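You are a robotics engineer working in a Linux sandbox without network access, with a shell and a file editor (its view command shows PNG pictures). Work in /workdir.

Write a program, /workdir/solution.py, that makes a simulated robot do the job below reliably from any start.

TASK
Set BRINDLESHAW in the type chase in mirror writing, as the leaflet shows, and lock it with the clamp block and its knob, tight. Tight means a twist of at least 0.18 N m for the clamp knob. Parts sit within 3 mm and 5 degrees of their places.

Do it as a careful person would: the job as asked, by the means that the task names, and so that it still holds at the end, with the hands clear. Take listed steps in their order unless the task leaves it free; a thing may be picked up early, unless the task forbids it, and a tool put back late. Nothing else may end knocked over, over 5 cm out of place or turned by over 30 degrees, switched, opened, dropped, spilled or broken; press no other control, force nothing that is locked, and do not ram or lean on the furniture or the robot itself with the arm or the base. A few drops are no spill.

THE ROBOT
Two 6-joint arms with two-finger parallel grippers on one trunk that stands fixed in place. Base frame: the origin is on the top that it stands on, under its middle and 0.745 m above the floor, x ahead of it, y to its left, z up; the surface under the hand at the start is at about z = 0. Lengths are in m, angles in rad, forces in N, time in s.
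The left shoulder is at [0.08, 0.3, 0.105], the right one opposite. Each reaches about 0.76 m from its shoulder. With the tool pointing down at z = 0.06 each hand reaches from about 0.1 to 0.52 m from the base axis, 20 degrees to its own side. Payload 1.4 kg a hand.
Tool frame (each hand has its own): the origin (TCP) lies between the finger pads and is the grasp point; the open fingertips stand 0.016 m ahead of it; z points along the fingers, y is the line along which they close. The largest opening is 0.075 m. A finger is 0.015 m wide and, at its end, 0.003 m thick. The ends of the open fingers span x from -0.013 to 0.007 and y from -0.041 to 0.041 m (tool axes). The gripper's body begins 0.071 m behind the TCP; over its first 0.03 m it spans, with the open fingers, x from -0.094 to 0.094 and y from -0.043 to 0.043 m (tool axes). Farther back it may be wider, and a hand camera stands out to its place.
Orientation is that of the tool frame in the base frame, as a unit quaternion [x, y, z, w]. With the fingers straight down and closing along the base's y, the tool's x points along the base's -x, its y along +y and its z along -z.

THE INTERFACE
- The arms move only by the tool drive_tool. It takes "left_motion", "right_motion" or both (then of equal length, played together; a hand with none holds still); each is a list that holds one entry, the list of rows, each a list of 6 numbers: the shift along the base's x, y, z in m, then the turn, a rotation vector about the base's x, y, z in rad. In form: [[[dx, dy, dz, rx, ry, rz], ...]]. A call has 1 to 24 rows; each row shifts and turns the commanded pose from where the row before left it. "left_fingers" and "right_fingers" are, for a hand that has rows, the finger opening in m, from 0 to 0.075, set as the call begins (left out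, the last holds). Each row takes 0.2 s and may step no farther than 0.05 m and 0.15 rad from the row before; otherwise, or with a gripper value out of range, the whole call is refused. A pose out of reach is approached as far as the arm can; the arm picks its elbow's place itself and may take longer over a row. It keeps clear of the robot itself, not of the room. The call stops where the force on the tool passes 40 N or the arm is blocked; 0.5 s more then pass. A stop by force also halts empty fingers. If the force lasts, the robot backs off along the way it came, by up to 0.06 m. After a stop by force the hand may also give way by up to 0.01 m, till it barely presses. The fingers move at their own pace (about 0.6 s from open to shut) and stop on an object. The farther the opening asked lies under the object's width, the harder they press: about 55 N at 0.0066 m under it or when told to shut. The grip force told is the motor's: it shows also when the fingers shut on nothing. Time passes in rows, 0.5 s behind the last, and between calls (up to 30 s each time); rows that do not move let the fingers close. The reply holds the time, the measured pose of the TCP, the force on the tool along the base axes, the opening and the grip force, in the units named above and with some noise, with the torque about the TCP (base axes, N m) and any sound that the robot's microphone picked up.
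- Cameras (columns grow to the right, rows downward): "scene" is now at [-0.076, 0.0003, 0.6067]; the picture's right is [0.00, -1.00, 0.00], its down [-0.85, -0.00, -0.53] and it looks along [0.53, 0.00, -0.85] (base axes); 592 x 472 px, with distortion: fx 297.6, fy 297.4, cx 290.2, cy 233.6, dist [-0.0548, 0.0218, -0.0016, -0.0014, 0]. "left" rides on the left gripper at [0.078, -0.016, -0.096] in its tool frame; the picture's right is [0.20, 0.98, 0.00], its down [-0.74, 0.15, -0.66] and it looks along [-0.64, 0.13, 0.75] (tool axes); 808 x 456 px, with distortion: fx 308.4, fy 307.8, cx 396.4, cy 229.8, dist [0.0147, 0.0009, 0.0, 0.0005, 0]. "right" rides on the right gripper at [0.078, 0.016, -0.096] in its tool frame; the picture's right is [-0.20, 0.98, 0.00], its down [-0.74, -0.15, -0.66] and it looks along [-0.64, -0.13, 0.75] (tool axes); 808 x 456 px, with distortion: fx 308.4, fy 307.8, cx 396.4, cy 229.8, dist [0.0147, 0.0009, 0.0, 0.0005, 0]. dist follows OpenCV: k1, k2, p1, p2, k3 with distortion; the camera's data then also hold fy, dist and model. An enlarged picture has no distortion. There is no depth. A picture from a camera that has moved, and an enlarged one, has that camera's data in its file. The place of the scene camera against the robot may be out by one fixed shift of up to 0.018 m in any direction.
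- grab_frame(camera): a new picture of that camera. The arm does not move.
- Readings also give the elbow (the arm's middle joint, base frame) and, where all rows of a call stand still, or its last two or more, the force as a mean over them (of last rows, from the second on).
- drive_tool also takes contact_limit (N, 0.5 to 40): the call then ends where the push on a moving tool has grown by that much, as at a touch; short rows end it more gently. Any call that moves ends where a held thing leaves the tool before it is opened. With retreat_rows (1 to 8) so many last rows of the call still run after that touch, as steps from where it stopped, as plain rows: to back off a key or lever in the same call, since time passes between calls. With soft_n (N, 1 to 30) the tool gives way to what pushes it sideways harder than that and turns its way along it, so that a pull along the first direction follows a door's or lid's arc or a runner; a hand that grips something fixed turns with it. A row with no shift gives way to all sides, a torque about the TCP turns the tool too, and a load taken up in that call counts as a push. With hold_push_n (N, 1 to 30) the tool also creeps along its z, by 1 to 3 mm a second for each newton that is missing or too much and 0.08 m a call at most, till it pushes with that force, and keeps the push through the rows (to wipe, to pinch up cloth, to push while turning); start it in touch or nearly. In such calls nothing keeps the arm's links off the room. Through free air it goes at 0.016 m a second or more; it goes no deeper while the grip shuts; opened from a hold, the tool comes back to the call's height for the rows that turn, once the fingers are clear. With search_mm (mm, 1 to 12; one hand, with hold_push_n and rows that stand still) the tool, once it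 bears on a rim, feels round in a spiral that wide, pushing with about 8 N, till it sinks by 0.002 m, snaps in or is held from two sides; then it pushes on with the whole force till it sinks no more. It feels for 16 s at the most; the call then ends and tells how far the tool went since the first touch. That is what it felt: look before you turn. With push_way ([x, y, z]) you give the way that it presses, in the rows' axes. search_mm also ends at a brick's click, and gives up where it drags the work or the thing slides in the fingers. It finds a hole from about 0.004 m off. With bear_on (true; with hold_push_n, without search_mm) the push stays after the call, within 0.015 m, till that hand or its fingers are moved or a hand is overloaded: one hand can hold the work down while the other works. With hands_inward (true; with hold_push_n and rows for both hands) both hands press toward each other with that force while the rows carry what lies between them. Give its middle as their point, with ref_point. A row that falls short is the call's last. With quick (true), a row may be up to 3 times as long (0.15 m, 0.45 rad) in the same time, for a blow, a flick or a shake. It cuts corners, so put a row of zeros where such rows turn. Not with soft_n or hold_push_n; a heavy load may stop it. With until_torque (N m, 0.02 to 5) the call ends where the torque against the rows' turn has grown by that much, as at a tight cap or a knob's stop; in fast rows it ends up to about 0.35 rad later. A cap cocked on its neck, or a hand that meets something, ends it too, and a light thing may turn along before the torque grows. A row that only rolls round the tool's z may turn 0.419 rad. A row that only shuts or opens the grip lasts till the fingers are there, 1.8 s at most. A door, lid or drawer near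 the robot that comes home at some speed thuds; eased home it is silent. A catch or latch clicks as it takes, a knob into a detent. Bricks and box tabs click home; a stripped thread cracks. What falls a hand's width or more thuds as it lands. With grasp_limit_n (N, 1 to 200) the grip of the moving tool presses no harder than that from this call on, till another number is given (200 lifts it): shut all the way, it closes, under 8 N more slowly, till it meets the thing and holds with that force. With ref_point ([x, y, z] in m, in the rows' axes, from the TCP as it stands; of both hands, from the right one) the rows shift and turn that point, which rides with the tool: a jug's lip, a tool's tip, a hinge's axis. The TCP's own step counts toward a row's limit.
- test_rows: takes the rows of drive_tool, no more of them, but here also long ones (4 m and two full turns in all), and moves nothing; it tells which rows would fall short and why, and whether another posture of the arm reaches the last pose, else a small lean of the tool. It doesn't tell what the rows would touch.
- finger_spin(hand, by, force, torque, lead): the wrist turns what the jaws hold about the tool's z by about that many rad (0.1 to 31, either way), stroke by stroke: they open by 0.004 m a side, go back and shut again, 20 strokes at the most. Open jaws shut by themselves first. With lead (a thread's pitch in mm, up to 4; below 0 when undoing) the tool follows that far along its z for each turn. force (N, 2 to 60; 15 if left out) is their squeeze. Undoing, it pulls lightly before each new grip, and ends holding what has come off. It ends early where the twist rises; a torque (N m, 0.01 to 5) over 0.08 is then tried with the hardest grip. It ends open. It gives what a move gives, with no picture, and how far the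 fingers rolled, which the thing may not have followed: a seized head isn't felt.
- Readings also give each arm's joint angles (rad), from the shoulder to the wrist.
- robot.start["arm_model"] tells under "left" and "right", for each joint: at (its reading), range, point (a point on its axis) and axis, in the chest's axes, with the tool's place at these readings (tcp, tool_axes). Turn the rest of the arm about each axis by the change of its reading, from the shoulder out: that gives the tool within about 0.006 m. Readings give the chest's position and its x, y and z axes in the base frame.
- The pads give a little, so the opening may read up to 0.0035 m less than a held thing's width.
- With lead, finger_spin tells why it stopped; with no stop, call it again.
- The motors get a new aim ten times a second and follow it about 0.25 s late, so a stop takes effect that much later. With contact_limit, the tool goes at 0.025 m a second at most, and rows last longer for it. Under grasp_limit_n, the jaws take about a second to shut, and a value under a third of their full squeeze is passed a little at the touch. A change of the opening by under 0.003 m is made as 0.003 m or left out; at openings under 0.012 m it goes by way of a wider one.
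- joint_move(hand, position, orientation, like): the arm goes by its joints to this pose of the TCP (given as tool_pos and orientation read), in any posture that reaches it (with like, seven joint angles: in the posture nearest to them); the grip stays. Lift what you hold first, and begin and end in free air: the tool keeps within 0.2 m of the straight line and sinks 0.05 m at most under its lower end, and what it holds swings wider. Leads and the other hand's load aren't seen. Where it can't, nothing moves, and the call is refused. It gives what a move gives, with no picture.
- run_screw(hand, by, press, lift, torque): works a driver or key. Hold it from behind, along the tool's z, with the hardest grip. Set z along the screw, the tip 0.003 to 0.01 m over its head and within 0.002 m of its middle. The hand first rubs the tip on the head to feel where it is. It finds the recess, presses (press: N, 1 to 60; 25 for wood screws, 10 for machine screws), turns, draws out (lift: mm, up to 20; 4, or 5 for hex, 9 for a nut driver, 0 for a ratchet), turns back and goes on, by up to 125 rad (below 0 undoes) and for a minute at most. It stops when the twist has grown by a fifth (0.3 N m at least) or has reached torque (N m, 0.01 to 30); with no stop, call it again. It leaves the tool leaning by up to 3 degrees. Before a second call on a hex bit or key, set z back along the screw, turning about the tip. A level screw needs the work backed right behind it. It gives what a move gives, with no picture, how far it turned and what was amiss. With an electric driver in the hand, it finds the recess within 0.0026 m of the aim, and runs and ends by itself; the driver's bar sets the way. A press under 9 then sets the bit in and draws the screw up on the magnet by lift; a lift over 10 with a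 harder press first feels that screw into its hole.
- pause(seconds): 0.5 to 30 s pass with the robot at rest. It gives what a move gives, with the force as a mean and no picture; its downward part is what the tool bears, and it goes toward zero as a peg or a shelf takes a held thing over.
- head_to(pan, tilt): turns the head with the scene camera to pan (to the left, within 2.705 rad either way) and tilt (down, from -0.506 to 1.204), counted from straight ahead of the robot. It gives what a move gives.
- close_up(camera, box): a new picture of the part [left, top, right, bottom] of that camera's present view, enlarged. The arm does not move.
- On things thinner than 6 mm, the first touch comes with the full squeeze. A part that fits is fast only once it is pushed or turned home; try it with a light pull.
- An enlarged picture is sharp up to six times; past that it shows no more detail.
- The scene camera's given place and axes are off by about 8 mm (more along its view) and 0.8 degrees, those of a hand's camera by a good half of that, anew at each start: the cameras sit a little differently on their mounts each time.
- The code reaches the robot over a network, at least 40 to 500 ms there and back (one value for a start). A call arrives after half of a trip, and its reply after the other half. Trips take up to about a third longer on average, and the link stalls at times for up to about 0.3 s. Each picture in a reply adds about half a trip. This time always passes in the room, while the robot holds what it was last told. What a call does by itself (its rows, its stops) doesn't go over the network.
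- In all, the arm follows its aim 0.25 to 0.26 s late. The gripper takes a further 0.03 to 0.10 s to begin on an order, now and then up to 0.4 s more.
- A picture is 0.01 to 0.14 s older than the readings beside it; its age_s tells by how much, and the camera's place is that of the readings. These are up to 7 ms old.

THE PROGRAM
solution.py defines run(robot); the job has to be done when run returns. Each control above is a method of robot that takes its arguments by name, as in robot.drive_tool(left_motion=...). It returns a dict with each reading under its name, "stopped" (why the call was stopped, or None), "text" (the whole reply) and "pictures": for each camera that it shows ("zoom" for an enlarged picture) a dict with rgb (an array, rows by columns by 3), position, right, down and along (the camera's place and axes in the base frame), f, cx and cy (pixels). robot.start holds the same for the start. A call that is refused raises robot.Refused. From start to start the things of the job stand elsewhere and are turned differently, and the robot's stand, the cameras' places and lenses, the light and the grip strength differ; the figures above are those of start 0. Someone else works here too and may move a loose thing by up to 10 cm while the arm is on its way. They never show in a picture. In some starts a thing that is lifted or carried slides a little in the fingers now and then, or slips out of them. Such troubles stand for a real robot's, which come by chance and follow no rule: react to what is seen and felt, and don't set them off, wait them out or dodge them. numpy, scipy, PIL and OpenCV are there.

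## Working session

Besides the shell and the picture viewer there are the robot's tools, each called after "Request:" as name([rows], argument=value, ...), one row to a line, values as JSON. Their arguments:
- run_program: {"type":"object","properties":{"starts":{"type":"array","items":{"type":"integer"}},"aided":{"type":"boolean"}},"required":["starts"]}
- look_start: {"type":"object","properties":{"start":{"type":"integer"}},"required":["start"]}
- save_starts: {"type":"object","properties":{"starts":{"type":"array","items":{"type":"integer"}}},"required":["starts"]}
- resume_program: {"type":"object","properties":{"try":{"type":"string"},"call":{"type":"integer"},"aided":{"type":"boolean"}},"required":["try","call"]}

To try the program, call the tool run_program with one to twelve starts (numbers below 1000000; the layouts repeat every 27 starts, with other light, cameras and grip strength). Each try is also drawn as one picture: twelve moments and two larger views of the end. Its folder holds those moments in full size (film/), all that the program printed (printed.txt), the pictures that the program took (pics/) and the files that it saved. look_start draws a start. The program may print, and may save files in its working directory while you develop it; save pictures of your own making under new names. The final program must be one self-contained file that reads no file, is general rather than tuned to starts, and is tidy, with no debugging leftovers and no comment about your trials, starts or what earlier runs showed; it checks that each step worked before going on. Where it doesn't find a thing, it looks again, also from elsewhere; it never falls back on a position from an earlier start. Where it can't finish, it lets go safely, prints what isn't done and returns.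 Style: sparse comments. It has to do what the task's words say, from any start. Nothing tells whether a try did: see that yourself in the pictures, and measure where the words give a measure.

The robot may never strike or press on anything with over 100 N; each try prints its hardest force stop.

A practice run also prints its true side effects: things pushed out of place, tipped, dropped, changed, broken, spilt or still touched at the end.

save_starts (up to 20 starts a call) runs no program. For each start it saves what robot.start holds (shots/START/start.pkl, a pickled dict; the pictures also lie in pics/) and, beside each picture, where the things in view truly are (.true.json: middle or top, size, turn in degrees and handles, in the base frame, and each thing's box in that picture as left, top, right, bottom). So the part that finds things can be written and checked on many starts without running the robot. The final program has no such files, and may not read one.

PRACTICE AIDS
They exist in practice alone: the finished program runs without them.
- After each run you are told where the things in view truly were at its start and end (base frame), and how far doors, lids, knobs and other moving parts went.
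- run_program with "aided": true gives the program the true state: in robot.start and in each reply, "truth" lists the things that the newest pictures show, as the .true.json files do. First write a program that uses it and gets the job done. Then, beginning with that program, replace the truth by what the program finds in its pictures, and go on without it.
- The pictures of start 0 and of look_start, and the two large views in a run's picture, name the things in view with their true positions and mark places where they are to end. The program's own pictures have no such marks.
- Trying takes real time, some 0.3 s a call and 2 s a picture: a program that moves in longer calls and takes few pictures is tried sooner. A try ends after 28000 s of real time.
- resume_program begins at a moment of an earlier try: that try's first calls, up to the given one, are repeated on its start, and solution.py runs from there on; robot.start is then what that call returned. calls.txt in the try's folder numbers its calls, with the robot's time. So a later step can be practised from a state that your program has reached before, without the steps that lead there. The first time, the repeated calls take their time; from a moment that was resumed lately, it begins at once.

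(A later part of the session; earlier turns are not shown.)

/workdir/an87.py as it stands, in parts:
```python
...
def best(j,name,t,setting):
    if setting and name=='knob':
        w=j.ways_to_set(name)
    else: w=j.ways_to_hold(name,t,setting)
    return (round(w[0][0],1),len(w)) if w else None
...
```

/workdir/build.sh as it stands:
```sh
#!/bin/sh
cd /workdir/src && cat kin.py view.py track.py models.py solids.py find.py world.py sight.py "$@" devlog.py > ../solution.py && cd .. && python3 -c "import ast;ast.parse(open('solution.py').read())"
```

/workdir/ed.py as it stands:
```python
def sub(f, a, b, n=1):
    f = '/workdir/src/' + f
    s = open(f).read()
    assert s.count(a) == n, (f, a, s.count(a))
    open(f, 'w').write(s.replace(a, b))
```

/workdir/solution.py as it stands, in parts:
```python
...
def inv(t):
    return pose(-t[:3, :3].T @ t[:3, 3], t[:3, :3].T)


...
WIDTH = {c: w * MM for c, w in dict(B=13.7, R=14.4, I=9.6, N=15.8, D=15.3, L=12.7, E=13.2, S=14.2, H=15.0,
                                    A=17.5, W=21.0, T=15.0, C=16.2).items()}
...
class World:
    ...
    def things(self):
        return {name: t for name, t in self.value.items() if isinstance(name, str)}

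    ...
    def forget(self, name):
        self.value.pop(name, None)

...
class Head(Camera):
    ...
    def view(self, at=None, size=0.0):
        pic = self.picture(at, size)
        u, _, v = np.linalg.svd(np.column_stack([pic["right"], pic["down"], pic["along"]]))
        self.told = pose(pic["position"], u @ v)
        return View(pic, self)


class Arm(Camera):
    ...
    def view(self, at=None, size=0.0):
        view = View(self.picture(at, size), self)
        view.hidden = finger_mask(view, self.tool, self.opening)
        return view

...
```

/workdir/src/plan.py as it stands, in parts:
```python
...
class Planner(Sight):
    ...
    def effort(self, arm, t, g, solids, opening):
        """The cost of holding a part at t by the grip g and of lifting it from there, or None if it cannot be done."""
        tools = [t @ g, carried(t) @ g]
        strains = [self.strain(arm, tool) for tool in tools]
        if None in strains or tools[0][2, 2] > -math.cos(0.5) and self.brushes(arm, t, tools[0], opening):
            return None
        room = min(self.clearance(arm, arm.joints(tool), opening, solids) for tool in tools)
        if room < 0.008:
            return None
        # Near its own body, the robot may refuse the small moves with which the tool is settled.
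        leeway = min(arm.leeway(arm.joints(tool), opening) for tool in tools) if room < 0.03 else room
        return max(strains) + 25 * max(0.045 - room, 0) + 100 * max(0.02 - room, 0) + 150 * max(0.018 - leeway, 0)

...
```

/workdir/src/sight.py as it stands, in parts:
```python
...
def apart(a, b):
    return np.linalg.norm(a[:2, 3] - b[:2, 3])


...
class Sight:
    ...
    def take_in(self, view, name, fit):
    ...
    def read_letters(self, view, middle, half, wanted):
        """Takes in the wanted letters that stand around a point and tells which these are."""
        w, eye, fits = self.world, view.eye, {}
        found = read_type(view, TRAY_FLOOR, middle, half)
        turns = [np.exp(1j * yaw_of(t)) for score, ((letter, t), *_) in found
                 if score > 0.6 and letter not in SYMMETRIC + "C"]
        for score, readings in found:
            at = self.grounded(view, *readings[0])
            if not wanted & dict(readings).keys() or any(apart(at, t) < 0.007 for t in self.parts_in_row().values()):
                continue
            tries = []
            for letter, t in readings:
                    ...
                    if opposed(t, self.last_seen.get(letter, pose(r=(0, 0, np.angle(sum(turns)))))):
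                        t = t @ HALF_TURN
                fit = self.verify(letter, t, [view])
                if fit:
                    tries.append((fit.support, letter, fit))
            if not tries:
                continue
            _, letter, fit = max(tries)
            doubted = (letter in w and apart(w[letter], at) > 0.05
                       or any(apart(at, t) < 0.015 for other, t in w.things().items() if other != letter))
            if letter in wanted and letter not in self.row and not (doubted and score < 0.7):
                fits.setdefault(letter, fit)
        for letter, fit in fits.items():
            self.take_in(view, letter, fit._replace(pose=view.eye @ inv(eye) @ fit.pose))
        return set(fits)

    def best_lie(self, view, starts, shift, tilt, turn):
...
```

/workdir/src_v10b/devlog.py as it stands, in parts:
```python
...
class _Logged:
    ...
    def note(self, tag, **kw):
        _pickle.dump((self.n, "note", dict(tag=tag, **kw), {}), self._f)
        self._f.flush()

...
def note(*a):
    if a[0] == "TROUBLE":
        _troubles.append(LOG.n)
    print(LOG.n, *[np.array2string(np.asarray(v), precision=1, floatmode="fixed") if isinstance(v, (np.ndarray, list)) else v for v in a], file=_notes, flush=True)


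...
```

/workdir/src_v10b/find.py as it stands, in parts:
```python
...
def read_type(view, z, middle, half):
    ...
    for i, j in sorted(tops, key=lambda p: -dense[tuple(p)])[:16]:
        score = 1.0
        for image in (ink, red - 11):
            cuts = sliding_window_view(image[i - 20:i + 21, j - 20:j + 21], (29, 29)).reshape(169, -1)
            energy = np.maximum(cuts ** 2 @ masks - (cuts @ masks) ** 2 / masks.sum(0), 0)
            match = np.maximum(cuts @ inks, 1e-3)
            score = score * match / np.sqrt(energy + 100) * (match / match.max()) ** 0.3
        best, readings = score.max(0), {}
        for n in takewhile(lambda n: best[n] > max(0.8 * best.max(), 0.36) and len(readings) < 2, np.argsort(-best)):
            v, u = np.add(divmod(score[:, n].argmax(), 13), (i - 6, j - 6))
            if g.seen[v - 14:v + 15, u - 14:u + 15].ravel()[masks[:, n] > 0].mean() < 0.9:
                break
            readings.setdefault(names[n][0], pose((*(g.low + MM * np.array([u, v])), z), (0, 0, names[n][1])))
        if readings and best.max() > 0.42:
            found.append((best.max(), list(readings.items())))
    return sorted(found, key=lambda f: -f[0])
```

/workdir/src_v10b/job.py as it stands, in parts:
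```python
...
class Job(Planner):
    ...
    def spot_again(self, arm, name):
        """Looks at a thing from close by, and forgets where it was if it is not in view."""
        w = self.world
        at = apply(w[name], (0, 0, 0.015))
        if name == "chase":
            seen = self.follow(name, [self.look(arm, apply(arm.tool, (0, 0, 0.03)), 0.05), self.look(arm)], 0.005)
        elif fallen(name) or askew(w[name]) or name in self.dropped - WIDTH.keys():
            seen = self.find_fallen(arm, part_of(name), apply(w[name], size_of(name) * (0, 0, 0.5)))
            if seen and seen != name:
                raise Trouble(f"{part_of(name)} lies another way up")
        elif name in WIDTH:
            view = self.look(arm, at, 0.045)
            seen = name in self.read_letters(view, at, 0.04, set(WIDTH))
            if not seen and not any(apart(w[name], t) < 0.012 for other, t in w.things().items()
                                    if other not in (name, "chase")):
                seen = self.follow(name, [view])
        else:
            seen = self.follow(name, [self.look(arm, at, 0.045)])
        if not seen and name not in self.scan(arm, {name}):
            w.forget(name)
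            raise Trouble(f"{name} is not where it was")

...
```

```bash
cd /workdir && cat src/world.py; cat an105.py; cat an87.py; cat an72.py
```

```text
class Trouble(Exception):
    pass


class NotFound(Trouble):
    pass


class Stopped(Trouble):
    pass


def standing(shift, turn):
    return np.array([shift, shift, 0.3 * MM, 0.004, 0.004, turn])


def lift(z):
    return pose((0, 0, z))


def yaw_of(t):
    return math.atan2(t[1, 0], t[0, 0])


class World:
    """One Gaussian belief over the errors of the arms and the head and the poses of the things."""
    NOISE = np.diag([0.25 * MM] * 3 + [0.003] * 3) ** 2

    def __init__(self):
        self.value, self.slot, self.cov = {}, {}, np.zeros((0, 0))

    def __getitem__(self, name):
        return self.value[name]

    def __contains__(self, name):
        return name in self.value

    def things(self):
        return {name: t for name, t in self.value.items() if isinstance(name, str)}

    def put(self, name, value, spread):
        if name not in self.slot:
            self.slot[name] = slice(len(self.cov), len(self.cov) + 6)
            self.cov = np.pad(self.cov, (0, 6))
        s = self.slot[name]
        self.cov[s], self.cov[:, s] = 0, 0
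        self.cov[s, s] = np.diag(spread) ** 2
        self.value[name] = value

    def loosen(self, name, spread, keep=1.0):
        s = self.slot[name]
        self.cov[s] *= keep
        self.cov[:, s] *= keep
        self.cov[s, s] += np.diag(spread) ** 2

    def forget(self, name):
        self.value.pop(name, None)

    def seen_from(self, camera, t, name=None):
        """How the pose in which a camera sees a thing at t depends on the belief, and its covariance."""
        h = np.zeros((6, len(self.cov)))
        if name:
            h[:, self.slot[name]] = np.eye(6)
        for key, (speeds, spins) in camera.errors(t[:3, 3]).items():
            h[:, self.slot[key]] = -np.hstack([speeds @ t[:3, :3], spins @ t[:3, :3]]).T
        return h, h @ self.cov @ h.T + self.NOISE

    def tie(self, name, arm):
        """Lets a thing that an arm has put down share that arm's errors."""
        s, h = self.slot[name], -np.diag([1, 1, 0, 0, 0, 1]) @ self.seen_from(arm, self[name])[0]
        h[:, s] = np.eye(6)
        self.cov[s] = h @ self.cov
        self.cov[:, s] = self.cov @ h.T

    def surprise(self, camera, name, fit):
        _, s = self.seen_from(camera, self[name], name)
        d = difference(self[name], fit.pose, np.zeros(3))
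        return d @ np.linalg.solve(np.eye(6) + fit.info @ s, fit.info @ d)

    def observe(self, camera, name, fit):
        h, s = self.seen_from(camera, self[name], name)
        after = np.linalg.inv(np.linalg.inv(s) + fit.info)
        gain = self.cov @ h.T @ np.linalg.inv(s)
        step = gain @ after @ (fit.info @ difference(self[name], fit.pose, np.zeros(3)) + fit.pull)
        self.cov -= gain @ (s - after) @ gain.T
        for key, value in self.value.items():
            part = step[self.slot[key]]
            self.value[key] = value + part if value.ndim == 1 else shifted(value, part, np.zeros(3))
            if value.ndim == 1:
                self.loosen(key, 0.1 * np.abs(part))


class Camera:
    def __init__(self, robot, world, name):
        self.robot, self.world, self.name = robot, world, name
        self.whole = View(robot.start["pictures"][name], self)

    def picture(self, at=None, size=0.0):
        """The whole picture, or a close-up that reaches at least size around a point of the room."""
        if at is None:
            return self.robot.grab_frame(camera=self.name)["pictures"][self.name]
        v = self.whole
        depth = max(apply(inv(self.eye), at)[2], 0.05)
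        half = np.clip(size * v.f[0] / depth, v.h / 12, v.h / 2 - 1) * np.array([v.w / v.h, 1])
        middle = np.clip(v.project(at), half, (v.w, v.h) - half)
        box = [int(side) for side in np.r_[middle - half, middle + half]]
        return self.robot.close_up(camera=self.name, box=box)["pictures"]["zoom"]


class Head(Camera):
    def __init__(self, robot, world):
        super().__init__(robot, world, "scene")
        self.told = None
        world.put(("head", "shift"), np.zeros(6), [0.008] * 3 + [0.002] * 3)
        world.put(("head", "mount"), np.zeros(6), [0.006, 0.006, 0.012, 0.014, 0.014, 0.014])

    @property
    def eye(self):
        shift, mount = self.world["head", "shift"], self.world["head", "mount"]
        return pose(shift[:3], shift[3:]) @ self.told @ pose(mount[:3], mount[3:])

    def errors(self, point):
        def free(t):
            axes = t[:3, :3].T
            return np.vstack([axes, np.cross(axes, point - t[:3, 3])]), np.vstack([0 * axes, axes])
        return {("head", "shift"): free(np.eye(4)), ("head", "mount"): free(self.eye)}

    def turn(self, pan):
        self.robot.head_to(pan=pan, tilt=1.05)
        self.robot.pause(seconds=0.5)
        self.world.loosen(("head", "mount"), [0.001] * 3 + [0.003] * 3)

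    def view(self, at=None, size=0.0):
        pic = self.picture(at, size)
        u, _, v = np.linalg.svd(np.column_stack([pic["right"], pic["down"], pic["along"]]))
        self.told = pose(pic["position"], u @ v)
        return View(pic, self)


class Arm(Camera):
    """Moves one arm through joint space, allowing for the offsets and the friction of its joints."""
    OFFSET = np.radians([[-0.5, 0.5, 0.5, 2.0, 1.0, 0.0], [1.2, 1.0, 1.2, 2.0, 2.0, 3.0]])
    PLAY = np.array([0.003, 0.002, 0.0025, 0.004, 0.004, 0.004])
    BAND = np.array([0.0046, 0.0092, 0.009, 0.007, 0.0068, 0.0077])

    def __init__(self, robot, world, hand):
        super().__init__(robot, world, hand)
        world.put((hand, "offset"), *self.OFFSET.copy())
        world.put((hand, "play"), np.zeros(6), self.PLAY)
        self.q = np.delete(robot.start[hand + "_joint angles"], 2)
        self.read(robot.start)
        self.anchor(self.q, False)
        self.band, self.sag = self.BAND.copy(), np.zeros(6)
        self.lens, self.calibrated = nominal_lens(hand), False
        self.holds, self.in_hand, self.other, self.limits = None, None, None, []

    def read(self, reply):
        h = self.name
        q = inverse(h, pose(reply[h + "_tool_pos"], Rotation.from_quat(reply[h + "_orientation"]).as_matrix()))
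        told = np.delete(reply[h + "_joint angles"], 2)
        if np.abs(q - told).max() > 0.02:
            q = told
        moved = np.linalg.norm(q - self.q)
        keep = 0.92 * math.exp(-moved)
        self.world.value[h, "play"] *= keep
        self.world.loosen((h, "play"), self.PLAY * math.sqrt(1 - keep ** 2), keep)
        self.world.loosen((h, "offset"), self.PLAY * 0.2 * math.sqrt(moved))
        self.q, self.opening, self.squeeze = q, reply[h + "_gripper_width"], reply[h + "_grip_force"]
        self.twist = reply[h + "_ft_torque"][2]

    @property
    def error(self):
        return self.world[self.name, "offset"] + self.world[self.name, "play"]

    @property
    def tool(self):
        return forward(self.name, self.q + self.error)

    @property
    def eye(self):
        return self.tool @ self.lens

    def errors(self, point):
        s, frames = SIDE[self.name], chain(self.name, self.q + self.error)[:6]
        local = ((0, 0, -s), (0, 1, 0), (0, 1, 0), (0, 1, 0), (-s, 0, 0), (0, 0, -s))
        axes = np.array([f[:3, :3] @ axis for f, axis in zip(frames, local)])
        moves = np.cross(axes, point - np.array([f[:3, 3] for f in frames])), axes
        return {(self.name, "offset"): moves, (self.name, "play"): moves}

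    def solids(self, q=None, opening=None):
        q = self.q if q is None else q
        return arm_solids(self.name, q + self.error, round(self.opening if opening is None else opening, 3))

    def leeway(self, q, opening):
        """The room to the robot's body, less around the postures at which the robot would not go on."""
        return (room_to_body(self.name, q, round(opening, 3))
                - sum(0.005 * math.exp(-4 * np.sum((q - at) ** 2)) for at in self.limits))

    def joints(self, t):
        return inverse(self.name, t) - self.error

    def anchor(self, aim, known):
        self.aim, self.commanded, self.aim_known = aim.copy(), forward(self.name, aim), known

    def row_to(self, q):
        t, before = forward(self.name, q), self.commanded
        return np.r_[t[:3, 3] - before[:3, 3], rotvec(t[:3, :3] @ before[:3, :3].T)]

    def rows(self, aims):
        """The rows to a series of joint aims. Rows count to four decimals, so each makes up for what the last lost."""
        for aim in np.clip(aims, Q_LOW + 0.015, Q_HIGH - 0.015):
            n = int(max(np.linalg.norm(self.row_to(aim).reshape(2, 3), axis=1) / (0.035, 0.13))) + 1
            for self.aim in np.linspace(self.aim, aim, n + 1)[1:]:
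                row = self.row_to(self.aim).round(4)
                self.commanded = pose(self.commanded[:3, 3] + row[:3], rot(row[3:]) @ self.commanded[:3, :3])
                yield row.tolist()

    def drive(self, aims, fingers=None, **options):
        """Plays joint aims, and tells why it stopped, if it did."""
        if fingers is not None:
            options[self.name + "_fingers"] = float(fingers)
        rows = self.rows(aims)
        while motion := list(islice(rows, 24)):
            try:
                reply = self.robot.drive_tool(**{self.name + "_motion": [motion]}, **options)
                self.read(reply)
                stop = reply["stopped"]
                if any("out of reach" in key for key in reply):
                    stop = "out of reach"
                    self.limits.append(self.q)
                    note("LIMIT", self.q * 1e3, room_to_body(self.name, self.q, self.opening))
            except self.robot.Refused as refusal:
                stop = f"refused: {refusal}"
            if not stop and np.abs(self.aim - self.q).max() > 0.12:
                stop = "the arm did not follow"
            if stop:
                note("STOPPED", stop, (self.aim - self.q) * 1e3)
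                for arm in (self, self.other):
                    arm.anchor(arm.q, False)
                return stop
        return None

    def reset_aim(self):
        """Rows are relative; in free air this ties them to a known pose again."""
        if not self.aim_known:
            aim = np.clip(self.q, Q_LOW + 0.03, Q_HIGH - 0.03)
            t = forward(self.name, aim)
            with suppress(self.robot.Refused):
                self.read(self.robot.joint_move(
                    hand=self.name, position=t[:3, 3].tolist(), like=np.insert(aim, 2, 0).tolist(),
                    orientation=Rotation.from_matrix(t[:3, :3]).as_quat().tolist()))
                self.anchor(aim, True)
            note("reset aim", self.aim_known, (self.q - aim) * 1e3)

    def move(self, aims, **options):
        stop = self.drive(aims, **options)
        if stop:
            raise Stopped(stop)

    def lead(self, way):
        return self.sag + np.sign(way) * self.band

    def straight(self, t, pace=0.005):
        """Joint aims for a straight way from where the tool is to t, each leading its joint by the friction."""
        here = self.tool
        turn = rotvec(t[:3, :3] @ here[:3, :3].T)
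        n = int(max(np.linalg.norm(t[:3, 3] - here[:3, 3]) / pace, np.linalg.norm(turn) / (8 * pace))) + 1
        qs = [self.joints(pose(here[:3, 3] + s * (t[:3, 3] - here[:3, 3]), rot(s * turn) @ here[:3, :3]))
              for s in np.arange(1, n + 1) / n]
        way = (qs[-1] - self.q) * (np.abs(qs[-1] - self.q) > 0.003)
        return [q + self.lead(way) for q in qs + qs[-1:]]

    def along(self, poses):
        """Joint aims through a series of tool poses."""
        qs = np.array([self.joints(t) for t in poses])
        ways = np.gradient(qs, axis=0)
        aims = qs + self.sag + self.band * np.tanh(ways / 0.002)
        return [*aims, aims[-1]]

    def line(self, t, pace=0.005, **options):
        self.move(self.straight(t, pace), **options)

    def settle(self, t, tolerance=0.6 * MM, tries=4):
        """Brings the tool down to rest at t, each joint always arriving from the same side."""
        goal = self.joints(t)
        way = goal - self.joints(lift(0.012) @ t)
        way[[0, 4, 5]] = 0.02, 0.03, 0.03
        way = np.sign(way) * np.maximum(np.abs(way), 0.02)
        for _ in range(tries):
            goal = self.joints(t)
            back = goal - way + self.lead(-way)
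            self.move([back, back] + [goal - s * way + self.lead(way) for s in (0.75, 0.5, 0.25, 0, 0)])
            late = np.clip(goal - self.q, -0.008, 0.008)
            self.sag = np.clip(self.sag + 0.3 * late, -0.02, 0.02)
            self.band = np.clip(self.band + 0.1 * np.sign(way) * late, 0.5 * self.BAND, 1.6 * self.BAND)
            miss = (self.tool - t)[:3, 3]
            note("settle", miss * 1e3, late * 1e3)
            if np.linalg.norm(miss[:2]) < tolerance:
                break

    def dip(self, depth):
        """Lowers the tool onto something. Far out, only the shoulder moves; other joints would drag it aside."""
        reach = np.linalg.norm(self.tool[:2, 3] - chain(self.name, self.q)[1][:2, 3])
        aims = np.tile(self.aim, (4, 1))
        aims[:, 1] = self.q[1] + self.lead(1)[1] + np.array([1, 2, 3, 3]) / 3 * depth / reach
        self.drive(aims if reach > 0.3 else self.straight(lift(-depth) @ self.tool, 0.003))

    def relax(self):
        self.drive([self.q + self.sag] * 2)

    def grip(self, opening, rows=4, **options):
        return self.drive([self.aim] * rows, fingers=opening, **options)

    def view(self, at=None, size=0.0):
        view = View(self.picture(at, size), self)
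        view.hidden = finger_mask(view, self.tool, self.opening)
        return view

    def calibrate(self):
        """Finds where the camera sits on the hand from the fingertips in its picture."""
        view = View(self.picture(apply(self.tool, (0, 0, 0.008)), 0.033), self)
        cov = np.diag([0.005] * 3 + [0.012] * 3) ** 2
        fit = track([view], lambda eye: finger_edges(self.opening), self.tool, cov, self.lens[:3, 3], 70)
        note("lens", fit.support, difference(self.tool, fit.pose, np.zeros(3)) * U)
        if fit.support > 0.7:
            self.lens, self.calibrated = inv(fit.pose) @ self.eye, True
import pickle,numpy as np,collections,math
D=pickle.load(open('rd0.pkl','rb'))+pickle.load(open('rd1.pkl','rb'))
D=[x for x in D if x[5]<0.02]
print(len(D))
def ok(r): return r[2]>0.55 and r[3]>0.42 and r[4]>=24
def right(r,c): return r[0]==c and (abs(r[5])<0.4 or c in 'IHSN' and abs(r[5])>2.7)
def policy(R,thr,n,wider=False):
    C=[r for r in R if r[1]>max(thr*R[0][1],0.36 if thr>0.7 else 0.2)][:n]
    C=[r for r in C if ok(r)]
    return max(C,key=lambda r:r[2]) if C else None
for near in (True,False):
  for thr,n in ((0.8,2),(0.6,2),(0.6,3),(0.5,4)):
    cnt=collections.Counter()
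    for d,k,cam,dist,c,ap,R in D:
        if (cam!='scene' and dist<0.2)!=near: continue
        p=policy(R,thr,n)
        cnt['none' if not p else 'ok' if right(p,c) else f'{c}>{p[0]}']+=1
    print(near,thr,n,dict(cnt))
print('margins, near: template ratio best wrong/true; support true - best wrong')
M=collections.defaultdict(list)
for d,k,cam,dist,c,ap,R in D:
    if cam=='scene' or dist>0.2: continue
    T=[r for r in R if right(r,c)]
    if not T or not ok(T[0]): continue
    for r in R:
        if r[0]!=c: M[c,r[0]].append((r[1]/T[0][1],T[0][2]-r[2]))
for k,v in sorted(M.items(),key=lambda kv:-max(x[0] for x in kv[1]))[:14]:
    v=np.array(v); print(k,len(v),np.percentile(v[:,0],[50,90,100]).round(2),np.percentile(v[:,1],[0,10,50]).round(2))
exec(open('offline.py').read())
L=layouts()
def best(j,name,t,setting):
    if setting and name=='knob':
        w=j.ways_to_set(name)
    else: w=j.ways_to_hold(name,t,setting)
    return (round(w[0][0],1),len(w)) if w else None
for s in sorted(L)[int(sys.argv[1])::2]:
    j=make(L[s]); tight=[]
    for name in PARTS:
        if name in j.world:
            b=best(j,name,j.world[name],False)
            if not b or b[0]>0.9 or b[1]<8: tight.append((name,False,b))
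        if name in ('B','I','H','W','block','knob'):
            b=best(j,name,j.goal(name),True)
            if not b or b[0]>0.9: tight.append((name,True,b))
    for name,setting,b in tight:
        out=[]
        for a in np.arange(6)*math.pi/3:
            j=make({k:pose((0.014*math.cos(a),0.014*math.sin(a),0))@t for k,t in L[s].items()})
            c=best(j,name,j.goal(name) if setting else j.world[name],setting); out.append(c[0] if c else '-')
        print(s,name,'set' if setting else 'take',b,*out,flush=True)
"""Planning only: follows every part of every layout through its relays."""
exec(open('offline.py').read())
L=layouts()
for s in map(int,sys.argv[1:]):
    if s not in L: continue
    j=make(L[s]); out=[]; t0=time.time()
    for name in PARTS:
        if name not in j.world: continue
        n=0
        while n<6:
            try: arm,g=j.choose(name)
            except Trouble as e: out.append(name+'!'); break
            arm.holds,arm.in_hand=name,inv(g); j.world.forget(name)
            ok=j.can_set(arm); arm.holds=None
            if ok: break
            r=j.relay_for(arm,*put_down(name,g))
            if not r: out.append(name+'?'); break
            j.world.put(name,r[1],standing(0.001,0.01)); n+=1
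        j.row[name]=place_of(name)
        out.append(name[0]+'+'*n)
    print(s,' '.join(out),round(time.time()-t0),flush=True)
```

```bash
cd /workdir && cat > p200.py <<'EOF'
from ed import sub
sub('find.py', "max(0.8 * best.max(), 0.36)", "max(0.7 * best.max(), 0.36)")
sub('sight.py', "        w, eye, fits = self.world, view.eye, {}\n", "        w, eye, fits, overruled = self.world, view.eye, {}, set()\n")
sub('sight.py', """            doubted = (letter in w and apart(w[letter], at) > 0.05
                       or any(apart(at, t) < 0.015 for other, t in w.things().items() if other != letter))
            if letter in wanted and letter not in self.row and not (doubted and score < 0.7):
                fits.setdefault(letter, fit)
        for letter, fit in fits.items():
            self.take_in(view, letter, fit._replace(pose=view.eye @ inv(eye) @ fit.pose))
        return set(fits)
""", """            rivals = {other for other, t in w.things().items() if apart(at, t) < 0.015} - {letter, "chase"}
            doubts = bool(rivals) + (letter in w and apart(w[letter], at) > 0.05)
            # A good fit from close by overrules what was read from afar.
            sure = np.linalg.norm((eye - at)[:3, 3]) < 0.22 and fit.support > 0.68 and rivals <= set(WIDTH)
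            if letter in wanted - {*self.row, *fits} and (sure or not doubts or doubts == 1 and score > 0.7):
                fits[letter] = fit
                overruled |= rivals if sure else set()
        for letter, fit in fits.items():
            self.take_in(view, letter, fit._replace(pose=view.eye @ inv(eye) @ fit.pose))
        for letter in overruled - set(fits):
            note("OVERRULED", letter)
            w.forget(letter)
        return set(fits)
""")
sub('job.py', """            if not seen and not any(apart(w[name], t) < 0.012 for other, t in w.things().items()
                                    if other not in (name, "chase")):
""", """            if not seen and name in w and all(apart(w[name], t) > 0.012 for other, t in w.things().items()
                                              if other not in (name, "chase")):
""")
sub('plan.py', "for tool in tools) if room < 0.03 else room\n", "for tool in tools)\n")
EOF
python3 p200.py && ./build.sh plan.py job.py && python3 lint.py solution.py; cat src/solids.py; cat src/devlog.py | head -130
```

```text
unused top []
unused methods ['note']
unused attrs set()
undefined c top
undefined w top
undefined pitch top
undefined turn top
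undefined y top
undefined a top
undefined b top
undefined LOG note
undefined LOG show
undefined LOG true_pose
undefined LOG check
undefined LOG state
unused in card_edges {'eye'}
unused in check {'camera'}


# Solids are boxes (frame, low corner, high corner).
CARD_WIDTH, CARD_SLANT, CARD_FOOT, CARD_HEIGHT = 0.42, 0.297, 0.0965, 0.265
CARD_FACE = pose((0, -CARD_FOOT, 0), (-math.acos(CARD_HEIGHT / CARD_SLANT), 0, 0))
MAST = [(np.eye(4), (-0.05, -0.05, 0), (0.05, 0.05, 0.045)),
        (pose(r=(0, -0.33, 0)), (-0.025, -0.022, 0), (0.04, 0.022, 0.5))]
MAST_CORE = np.vstack([np.linspace((0.045, y, 0.02), (-0.139, y, 0.431), 20) for y in (-0.006, 0.006)])
FEET = [(pose((0.06, y, 0)), (-0.041, -0.103, 0), (0.041, 0.103, 0.062)) for y in (0.3, -0.3)]
LINKS = ((0, (-0.045, -0.04, -0.105), (0.055, 0.04, 0.04)),
         (1, (-0.036, -0.04, 0), (0.036, 0.04, 0.17)),
         (1, (-0.04, -0.052, 0.17), (0.04, 0.052, 0.30)),
         (2, (-0.09, -0.045, -0.03), (0.0, 0.045, 0.10)),
         (2, (-0.092, -0.038, 0.10), (-0.028, 0.038, 0.275)),
         (3, (-0.035, -0.04, 0), (0.065, 0.04, 0.10)),
         (3, (-0.092, -0.028, 0.045), (-0.035, 0.028, 0.10)),
         (6, (-0.078, -0.034, -0.15), (-0.01, 0.034, -0.08)),
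         (6, (-0.094, -0.045, -0.101), (0.01, 0.045, -0.06)),
         (6, (0.01, -0.034, -0.114), (0.097, 0.034, -0.078)))
FOREARM, HAND = 3, 7


def card_solids(t):
    return [(t @ CARD_FACE, (-CARD_WIDTH / 2, 0, 0), (CARD_WIDTH / 2, 0.05, CARD_SLANT)),
            (t, (-CARD_WIDTH / 2, 0, 0), (CARD_WIDTH / 2, CARD_FOOT, 0.19))]


def arm_solids(hand, q, opening):
    frames = chain(hand, q)
    side = opening / 2
    return [(frames[k], low, high) for k, low, high in LINKS] + [
        (frames[6], (-0.062, -side - 0.034, -0.08), (0.007, side + 0.034, -0.035)),
        (frames[6], (-0.04, -side - 0.016, -0.035), (0.007, side + 0.016, -0.008)),
        (frames[6], (-0.018, -side - 0.007, -0.008), (0.007, side + 0.007, 0.016))]


def grown(solids, by):
    return [(frame, np.subtract(low, by), np.add(high, by)) for frame, low, high in solids]


def solids_of(name, t):
    if name == "card":
        return card_solids(t)
    if name == "chase":
        walls = [(t @ pose(r=(0, 0, a)), low, (CHASE_END, WALL_OUT, WALL_TOP)) for a in (0, math.pi)
                 for low in ((-CHASE_END, WALL_IN, 0), (CHANNEL_END, -WALL_OUT, 0))]
        return [(t, (-CHASE_END, -CHASE_SIDE, 0), (CHASE_END, CHASE_SIDE, FLOOR)), *walls,
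                (t, (STUD_X - STUD_R, -STUD_R, 0), (STUD_X + STUD_R, STUD_R, STUD_TOP))]
    x, y, z = size_of(name)
    if name in WIDTH:
        return [(t, (-x / 2, -y / 2, 0), (x / 2, y / 2, SHOULDER)),
                (t, (1.5 * MM - x / 2, 2.2 * MM - y / 2, SHOULDER), (x / 2 - 1.5 * MM, y / 2 - 2.2 * MM, z))]
    return [(t, (-x / 2, -y / 2, 0), (x / 2, y / 2, z))]


@lru_cache(None)
def skin(low, high):
    sides = [np.linspace(a, b, int((b - a) / 0.035) + 2) for a, b in zip(low, high)]
    p = np.stack(np.meshgrid(*sides), -1).reshape(-1, 3)
    return p[((p == low) | (p == high)).any(1)]


def points_of(solids):
    return np.vstack([apply(frame, skin(tuple(low), tuple(high))) for frame, low, high in solids])


def distance(points, solids):
    """The least distance from the points to the solids; below zero inside one."""
    least = 1.0
    for frame, low, high in solids:
        p = (points - frame[:3, 3]) @ frame[:3, :3]
        out = np.maximum(low - p, p - high)
        least = min(least, (np.linalg.norm(np.maximum(out, 0), axis=1) + np.minimum(out.max(1), 0)).min())
    return least


def room_to_body(hand, q, opening):
    """How much nearer to its own body the robot would let an arm come, going by the readings q of its joints."""
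    own, side = arm_solids(hand, q, opening), opening / 2 + 0.028
    own[-3] = own[-3][0], (-0.092, -side, -0.079), (0.007, side, -0.047)
    cores = [(own[0][0], (-0.03, -0.016, -0.105), (0.049, 0.016, 0.02)),
             (own[1][0], (-0.023, -0.003, 0), (0.023, 0.003, 0.17)),
             (np.eye(4), (-0.028, -0.032, 0), (0.028, 0.032, 0.044)), *grown(FEET, -0.011)]
    return min(distance(points_of(own[HAND:]), cores), distance(MAST_CORE, own[FOREARM:])) - 0.01


import pickle as _pickle, time as _time
np.set_printoptions(precision=4, suppress=True, linewidth=170)


class _Logged:
    """Development only: records every call and reply."""
    def __init__(self, robot):
        self._r = robot
        self.start = robot.start
        self.Refused = robot.Refused
        self._f = open("log.pkl", "wb")
        self.n = 0
        self.truth = {}
        self._put("start", {}, robot.start)

    def _put(self, name, args, r):
        for t in r.get("truth") or []:
            self.truth[t["name"]] = t
        lite = {k: v for k, v in r.items() if k != "pictures"}
        lite["pictures"] = {c: {k: v for k, v in p.items() if k != "rgb"} for c, p in (r.get("pictures") or {}).items()}
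        _pickle.dump((self.n, name, args, lite), self._f)
        self._f.flush()

    def note(self, tag, **kw):
        _pickle.dump((self.n, "note", dict(tag=tag, **kw), {}), self._f)
        self._f.flush()

    def __getattr__(self, name):
        fn = getattr(self._r, name)
        def call(**kw):
            r = fn(**kw)
            self.n += 1
            self._put(name, kw, r)
            return r
        return call


_run = run


def run(robot):
    t0 = _time.time()
    lg = _Logged(robot)
    globals()["LOG"] = lg
    try:
        _run(lg)
    except Exception as e:
        import traceback
        traceback.print_exc(file=_notes)
        _notes.flush()
        print("CRASH", repr(e)[:200])
    finally:
        print("real seconds", round(_time.time() - t0), "cpu", round(_time.process_time()), "calls", lg.n, "troubles at", _troubles)


U = np.array([1e3, 1e3, 1e3, 57.3, 57.3, 57.3])
_notes = open("notes.txt", "w")


_troubles = []


def note(*a):
    if a[0] == "TROUBLE":
        _troubles.append(LOG.n)
    print(LOG.n, *[np.array2string(np.asarray(v), precision=1, floatmode="fixed") if isinstance(v, (np.ndarray, list)) else v for v in a], file=_notes, flush=True)


def show(tag, views, model, t):
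    import sys
    if sys._getframe(2).f_code.co_name == "best_lie":
        return
    for k, v in enumerate(views):
        im = np.ascontiguousarray(v.rgb[:, :, ::-1].astype(np.uint8))
        if v.hidden is not None:
            cv2.drawContours(im, cv2.findContours((v.hidden > 0.5).astype(np.uint8), cv2.RETR_LIST, cv2.CHAIN_APPROX_SIMPLE)[0], -1, (255, 0, 255), 1)
        e = model(apply(inv(t), v.eye[:3, 3]))
        for u in v.project(apply(t, e[:, :3])):
            if abs(u).max() < 3000:
                cv2.circle(im, tuple(np.round(u * 8).astype(int).tolist()), 10, (0, 255, 0), -1, cv2.LINE_AA, 3)
        cv2.imwrite(f"fit_{LOG.n:04d}_{tag}_{k}.jpg", im)


def _short(n):
    n = n.split()
    return n[1].upper() if n[0] == "letter" else n[0] if n[-1] == "tray" else {"leaflet": "card"}.get(n[-1], n[-1])


def true_pose(name):
    for n, t in LOG.truth.items():
        if _short(n) == name:
            return pose((*t["centre"][:2], t["foot_top_z"][0]), (0, 0, math.radians(t["yaw"])))


def check(camera, name, w):
    t = true_pose(part_of(name))
    if fallen(name):
        tr = [v for n, v in LOG.truth.items() if _short(n) == part_of(name)]
        note("   truth", name, apply(w[name], size_of(name) * (0, 0, 0.5)) * 1e3, rotvec(w[name]) * 57.3, tr and (tr[0]["centre"], tr[0].get("tilt"), tr[0]["yaw"], tr[0]["foot_top_z"]).__repr__())
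    elif t is not None:
        d = difference(t, w[name], np.zeros(3)) * U
        note("   truth", name, d[[0, 1, 2, 5]], "WRONG" if np.abs(d[:2]).max() > 45 or (abs(d[5]) > 10 and name != "knob") else "")


def state():
    return str([(t["yaw"], t["centre"]) for n, t in LOG.truth.items() if "knob" in n or "chase" in n])


def devend(job):
    if "chase" in job.world:
        job.head.turn(math.atan2(job.world["chase"][1, 3], job.world["chase"][0, 3]))
        job.look(job.head)


_read = Arm.read


def _reading(self, reply):
    _read(self, reply)
    self.force = np.array(reply[self.name + "_force"])


Arm.read = _reading
```

```bash
cd /workdir && cp -r src src_v11a && cp solution.py sol_dev043.py && (timeout 500 python3 an87.py 0 > o87a.txt 2>&1 & timeout 500 python3 an87.py 1 > o87b.txt 2>&1; wait); cat o87a.txt o87b.txt
```

```text
0 block set (np.float64(1.7), 6) 1.5 1.8 2.1 1.7 0.8 0.6
2 block take (np.float64(3.7), 10) 2.5 2.8 4.8 6.8 5.3 2.9
6 B set (np.float64(1.1), 8) 0.6 0.4 0.5 1.7 2.0 1.8
19 block take (np.float64(1.6), 75) 0.7 0.8 1.5 2.1 1.7 1.2
23 N take (np.float64(1.9), 18) 0.6 0.7 2.1 2.6 2.0 1.0
5 B set (np.float64(1.4), 5) 0.8 1.0 1.5 3.1 2.8 1.2
16 block take (np.float64(1.1), 77) 1.1 1.1 1.1 1.1 1.1 1.1
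18 knob take (np.float64(1.5), 30) 0.7 1.3 1.8 1.5 1.0 0.5
22 B set (np.float64(1.7), 8) 0.6 0.8 1.9 2.1 1.9 0.8
26 knob set (np.float64(1.3), 72) 1.3 2.0 2.2 1.6 1.2 1.0
```

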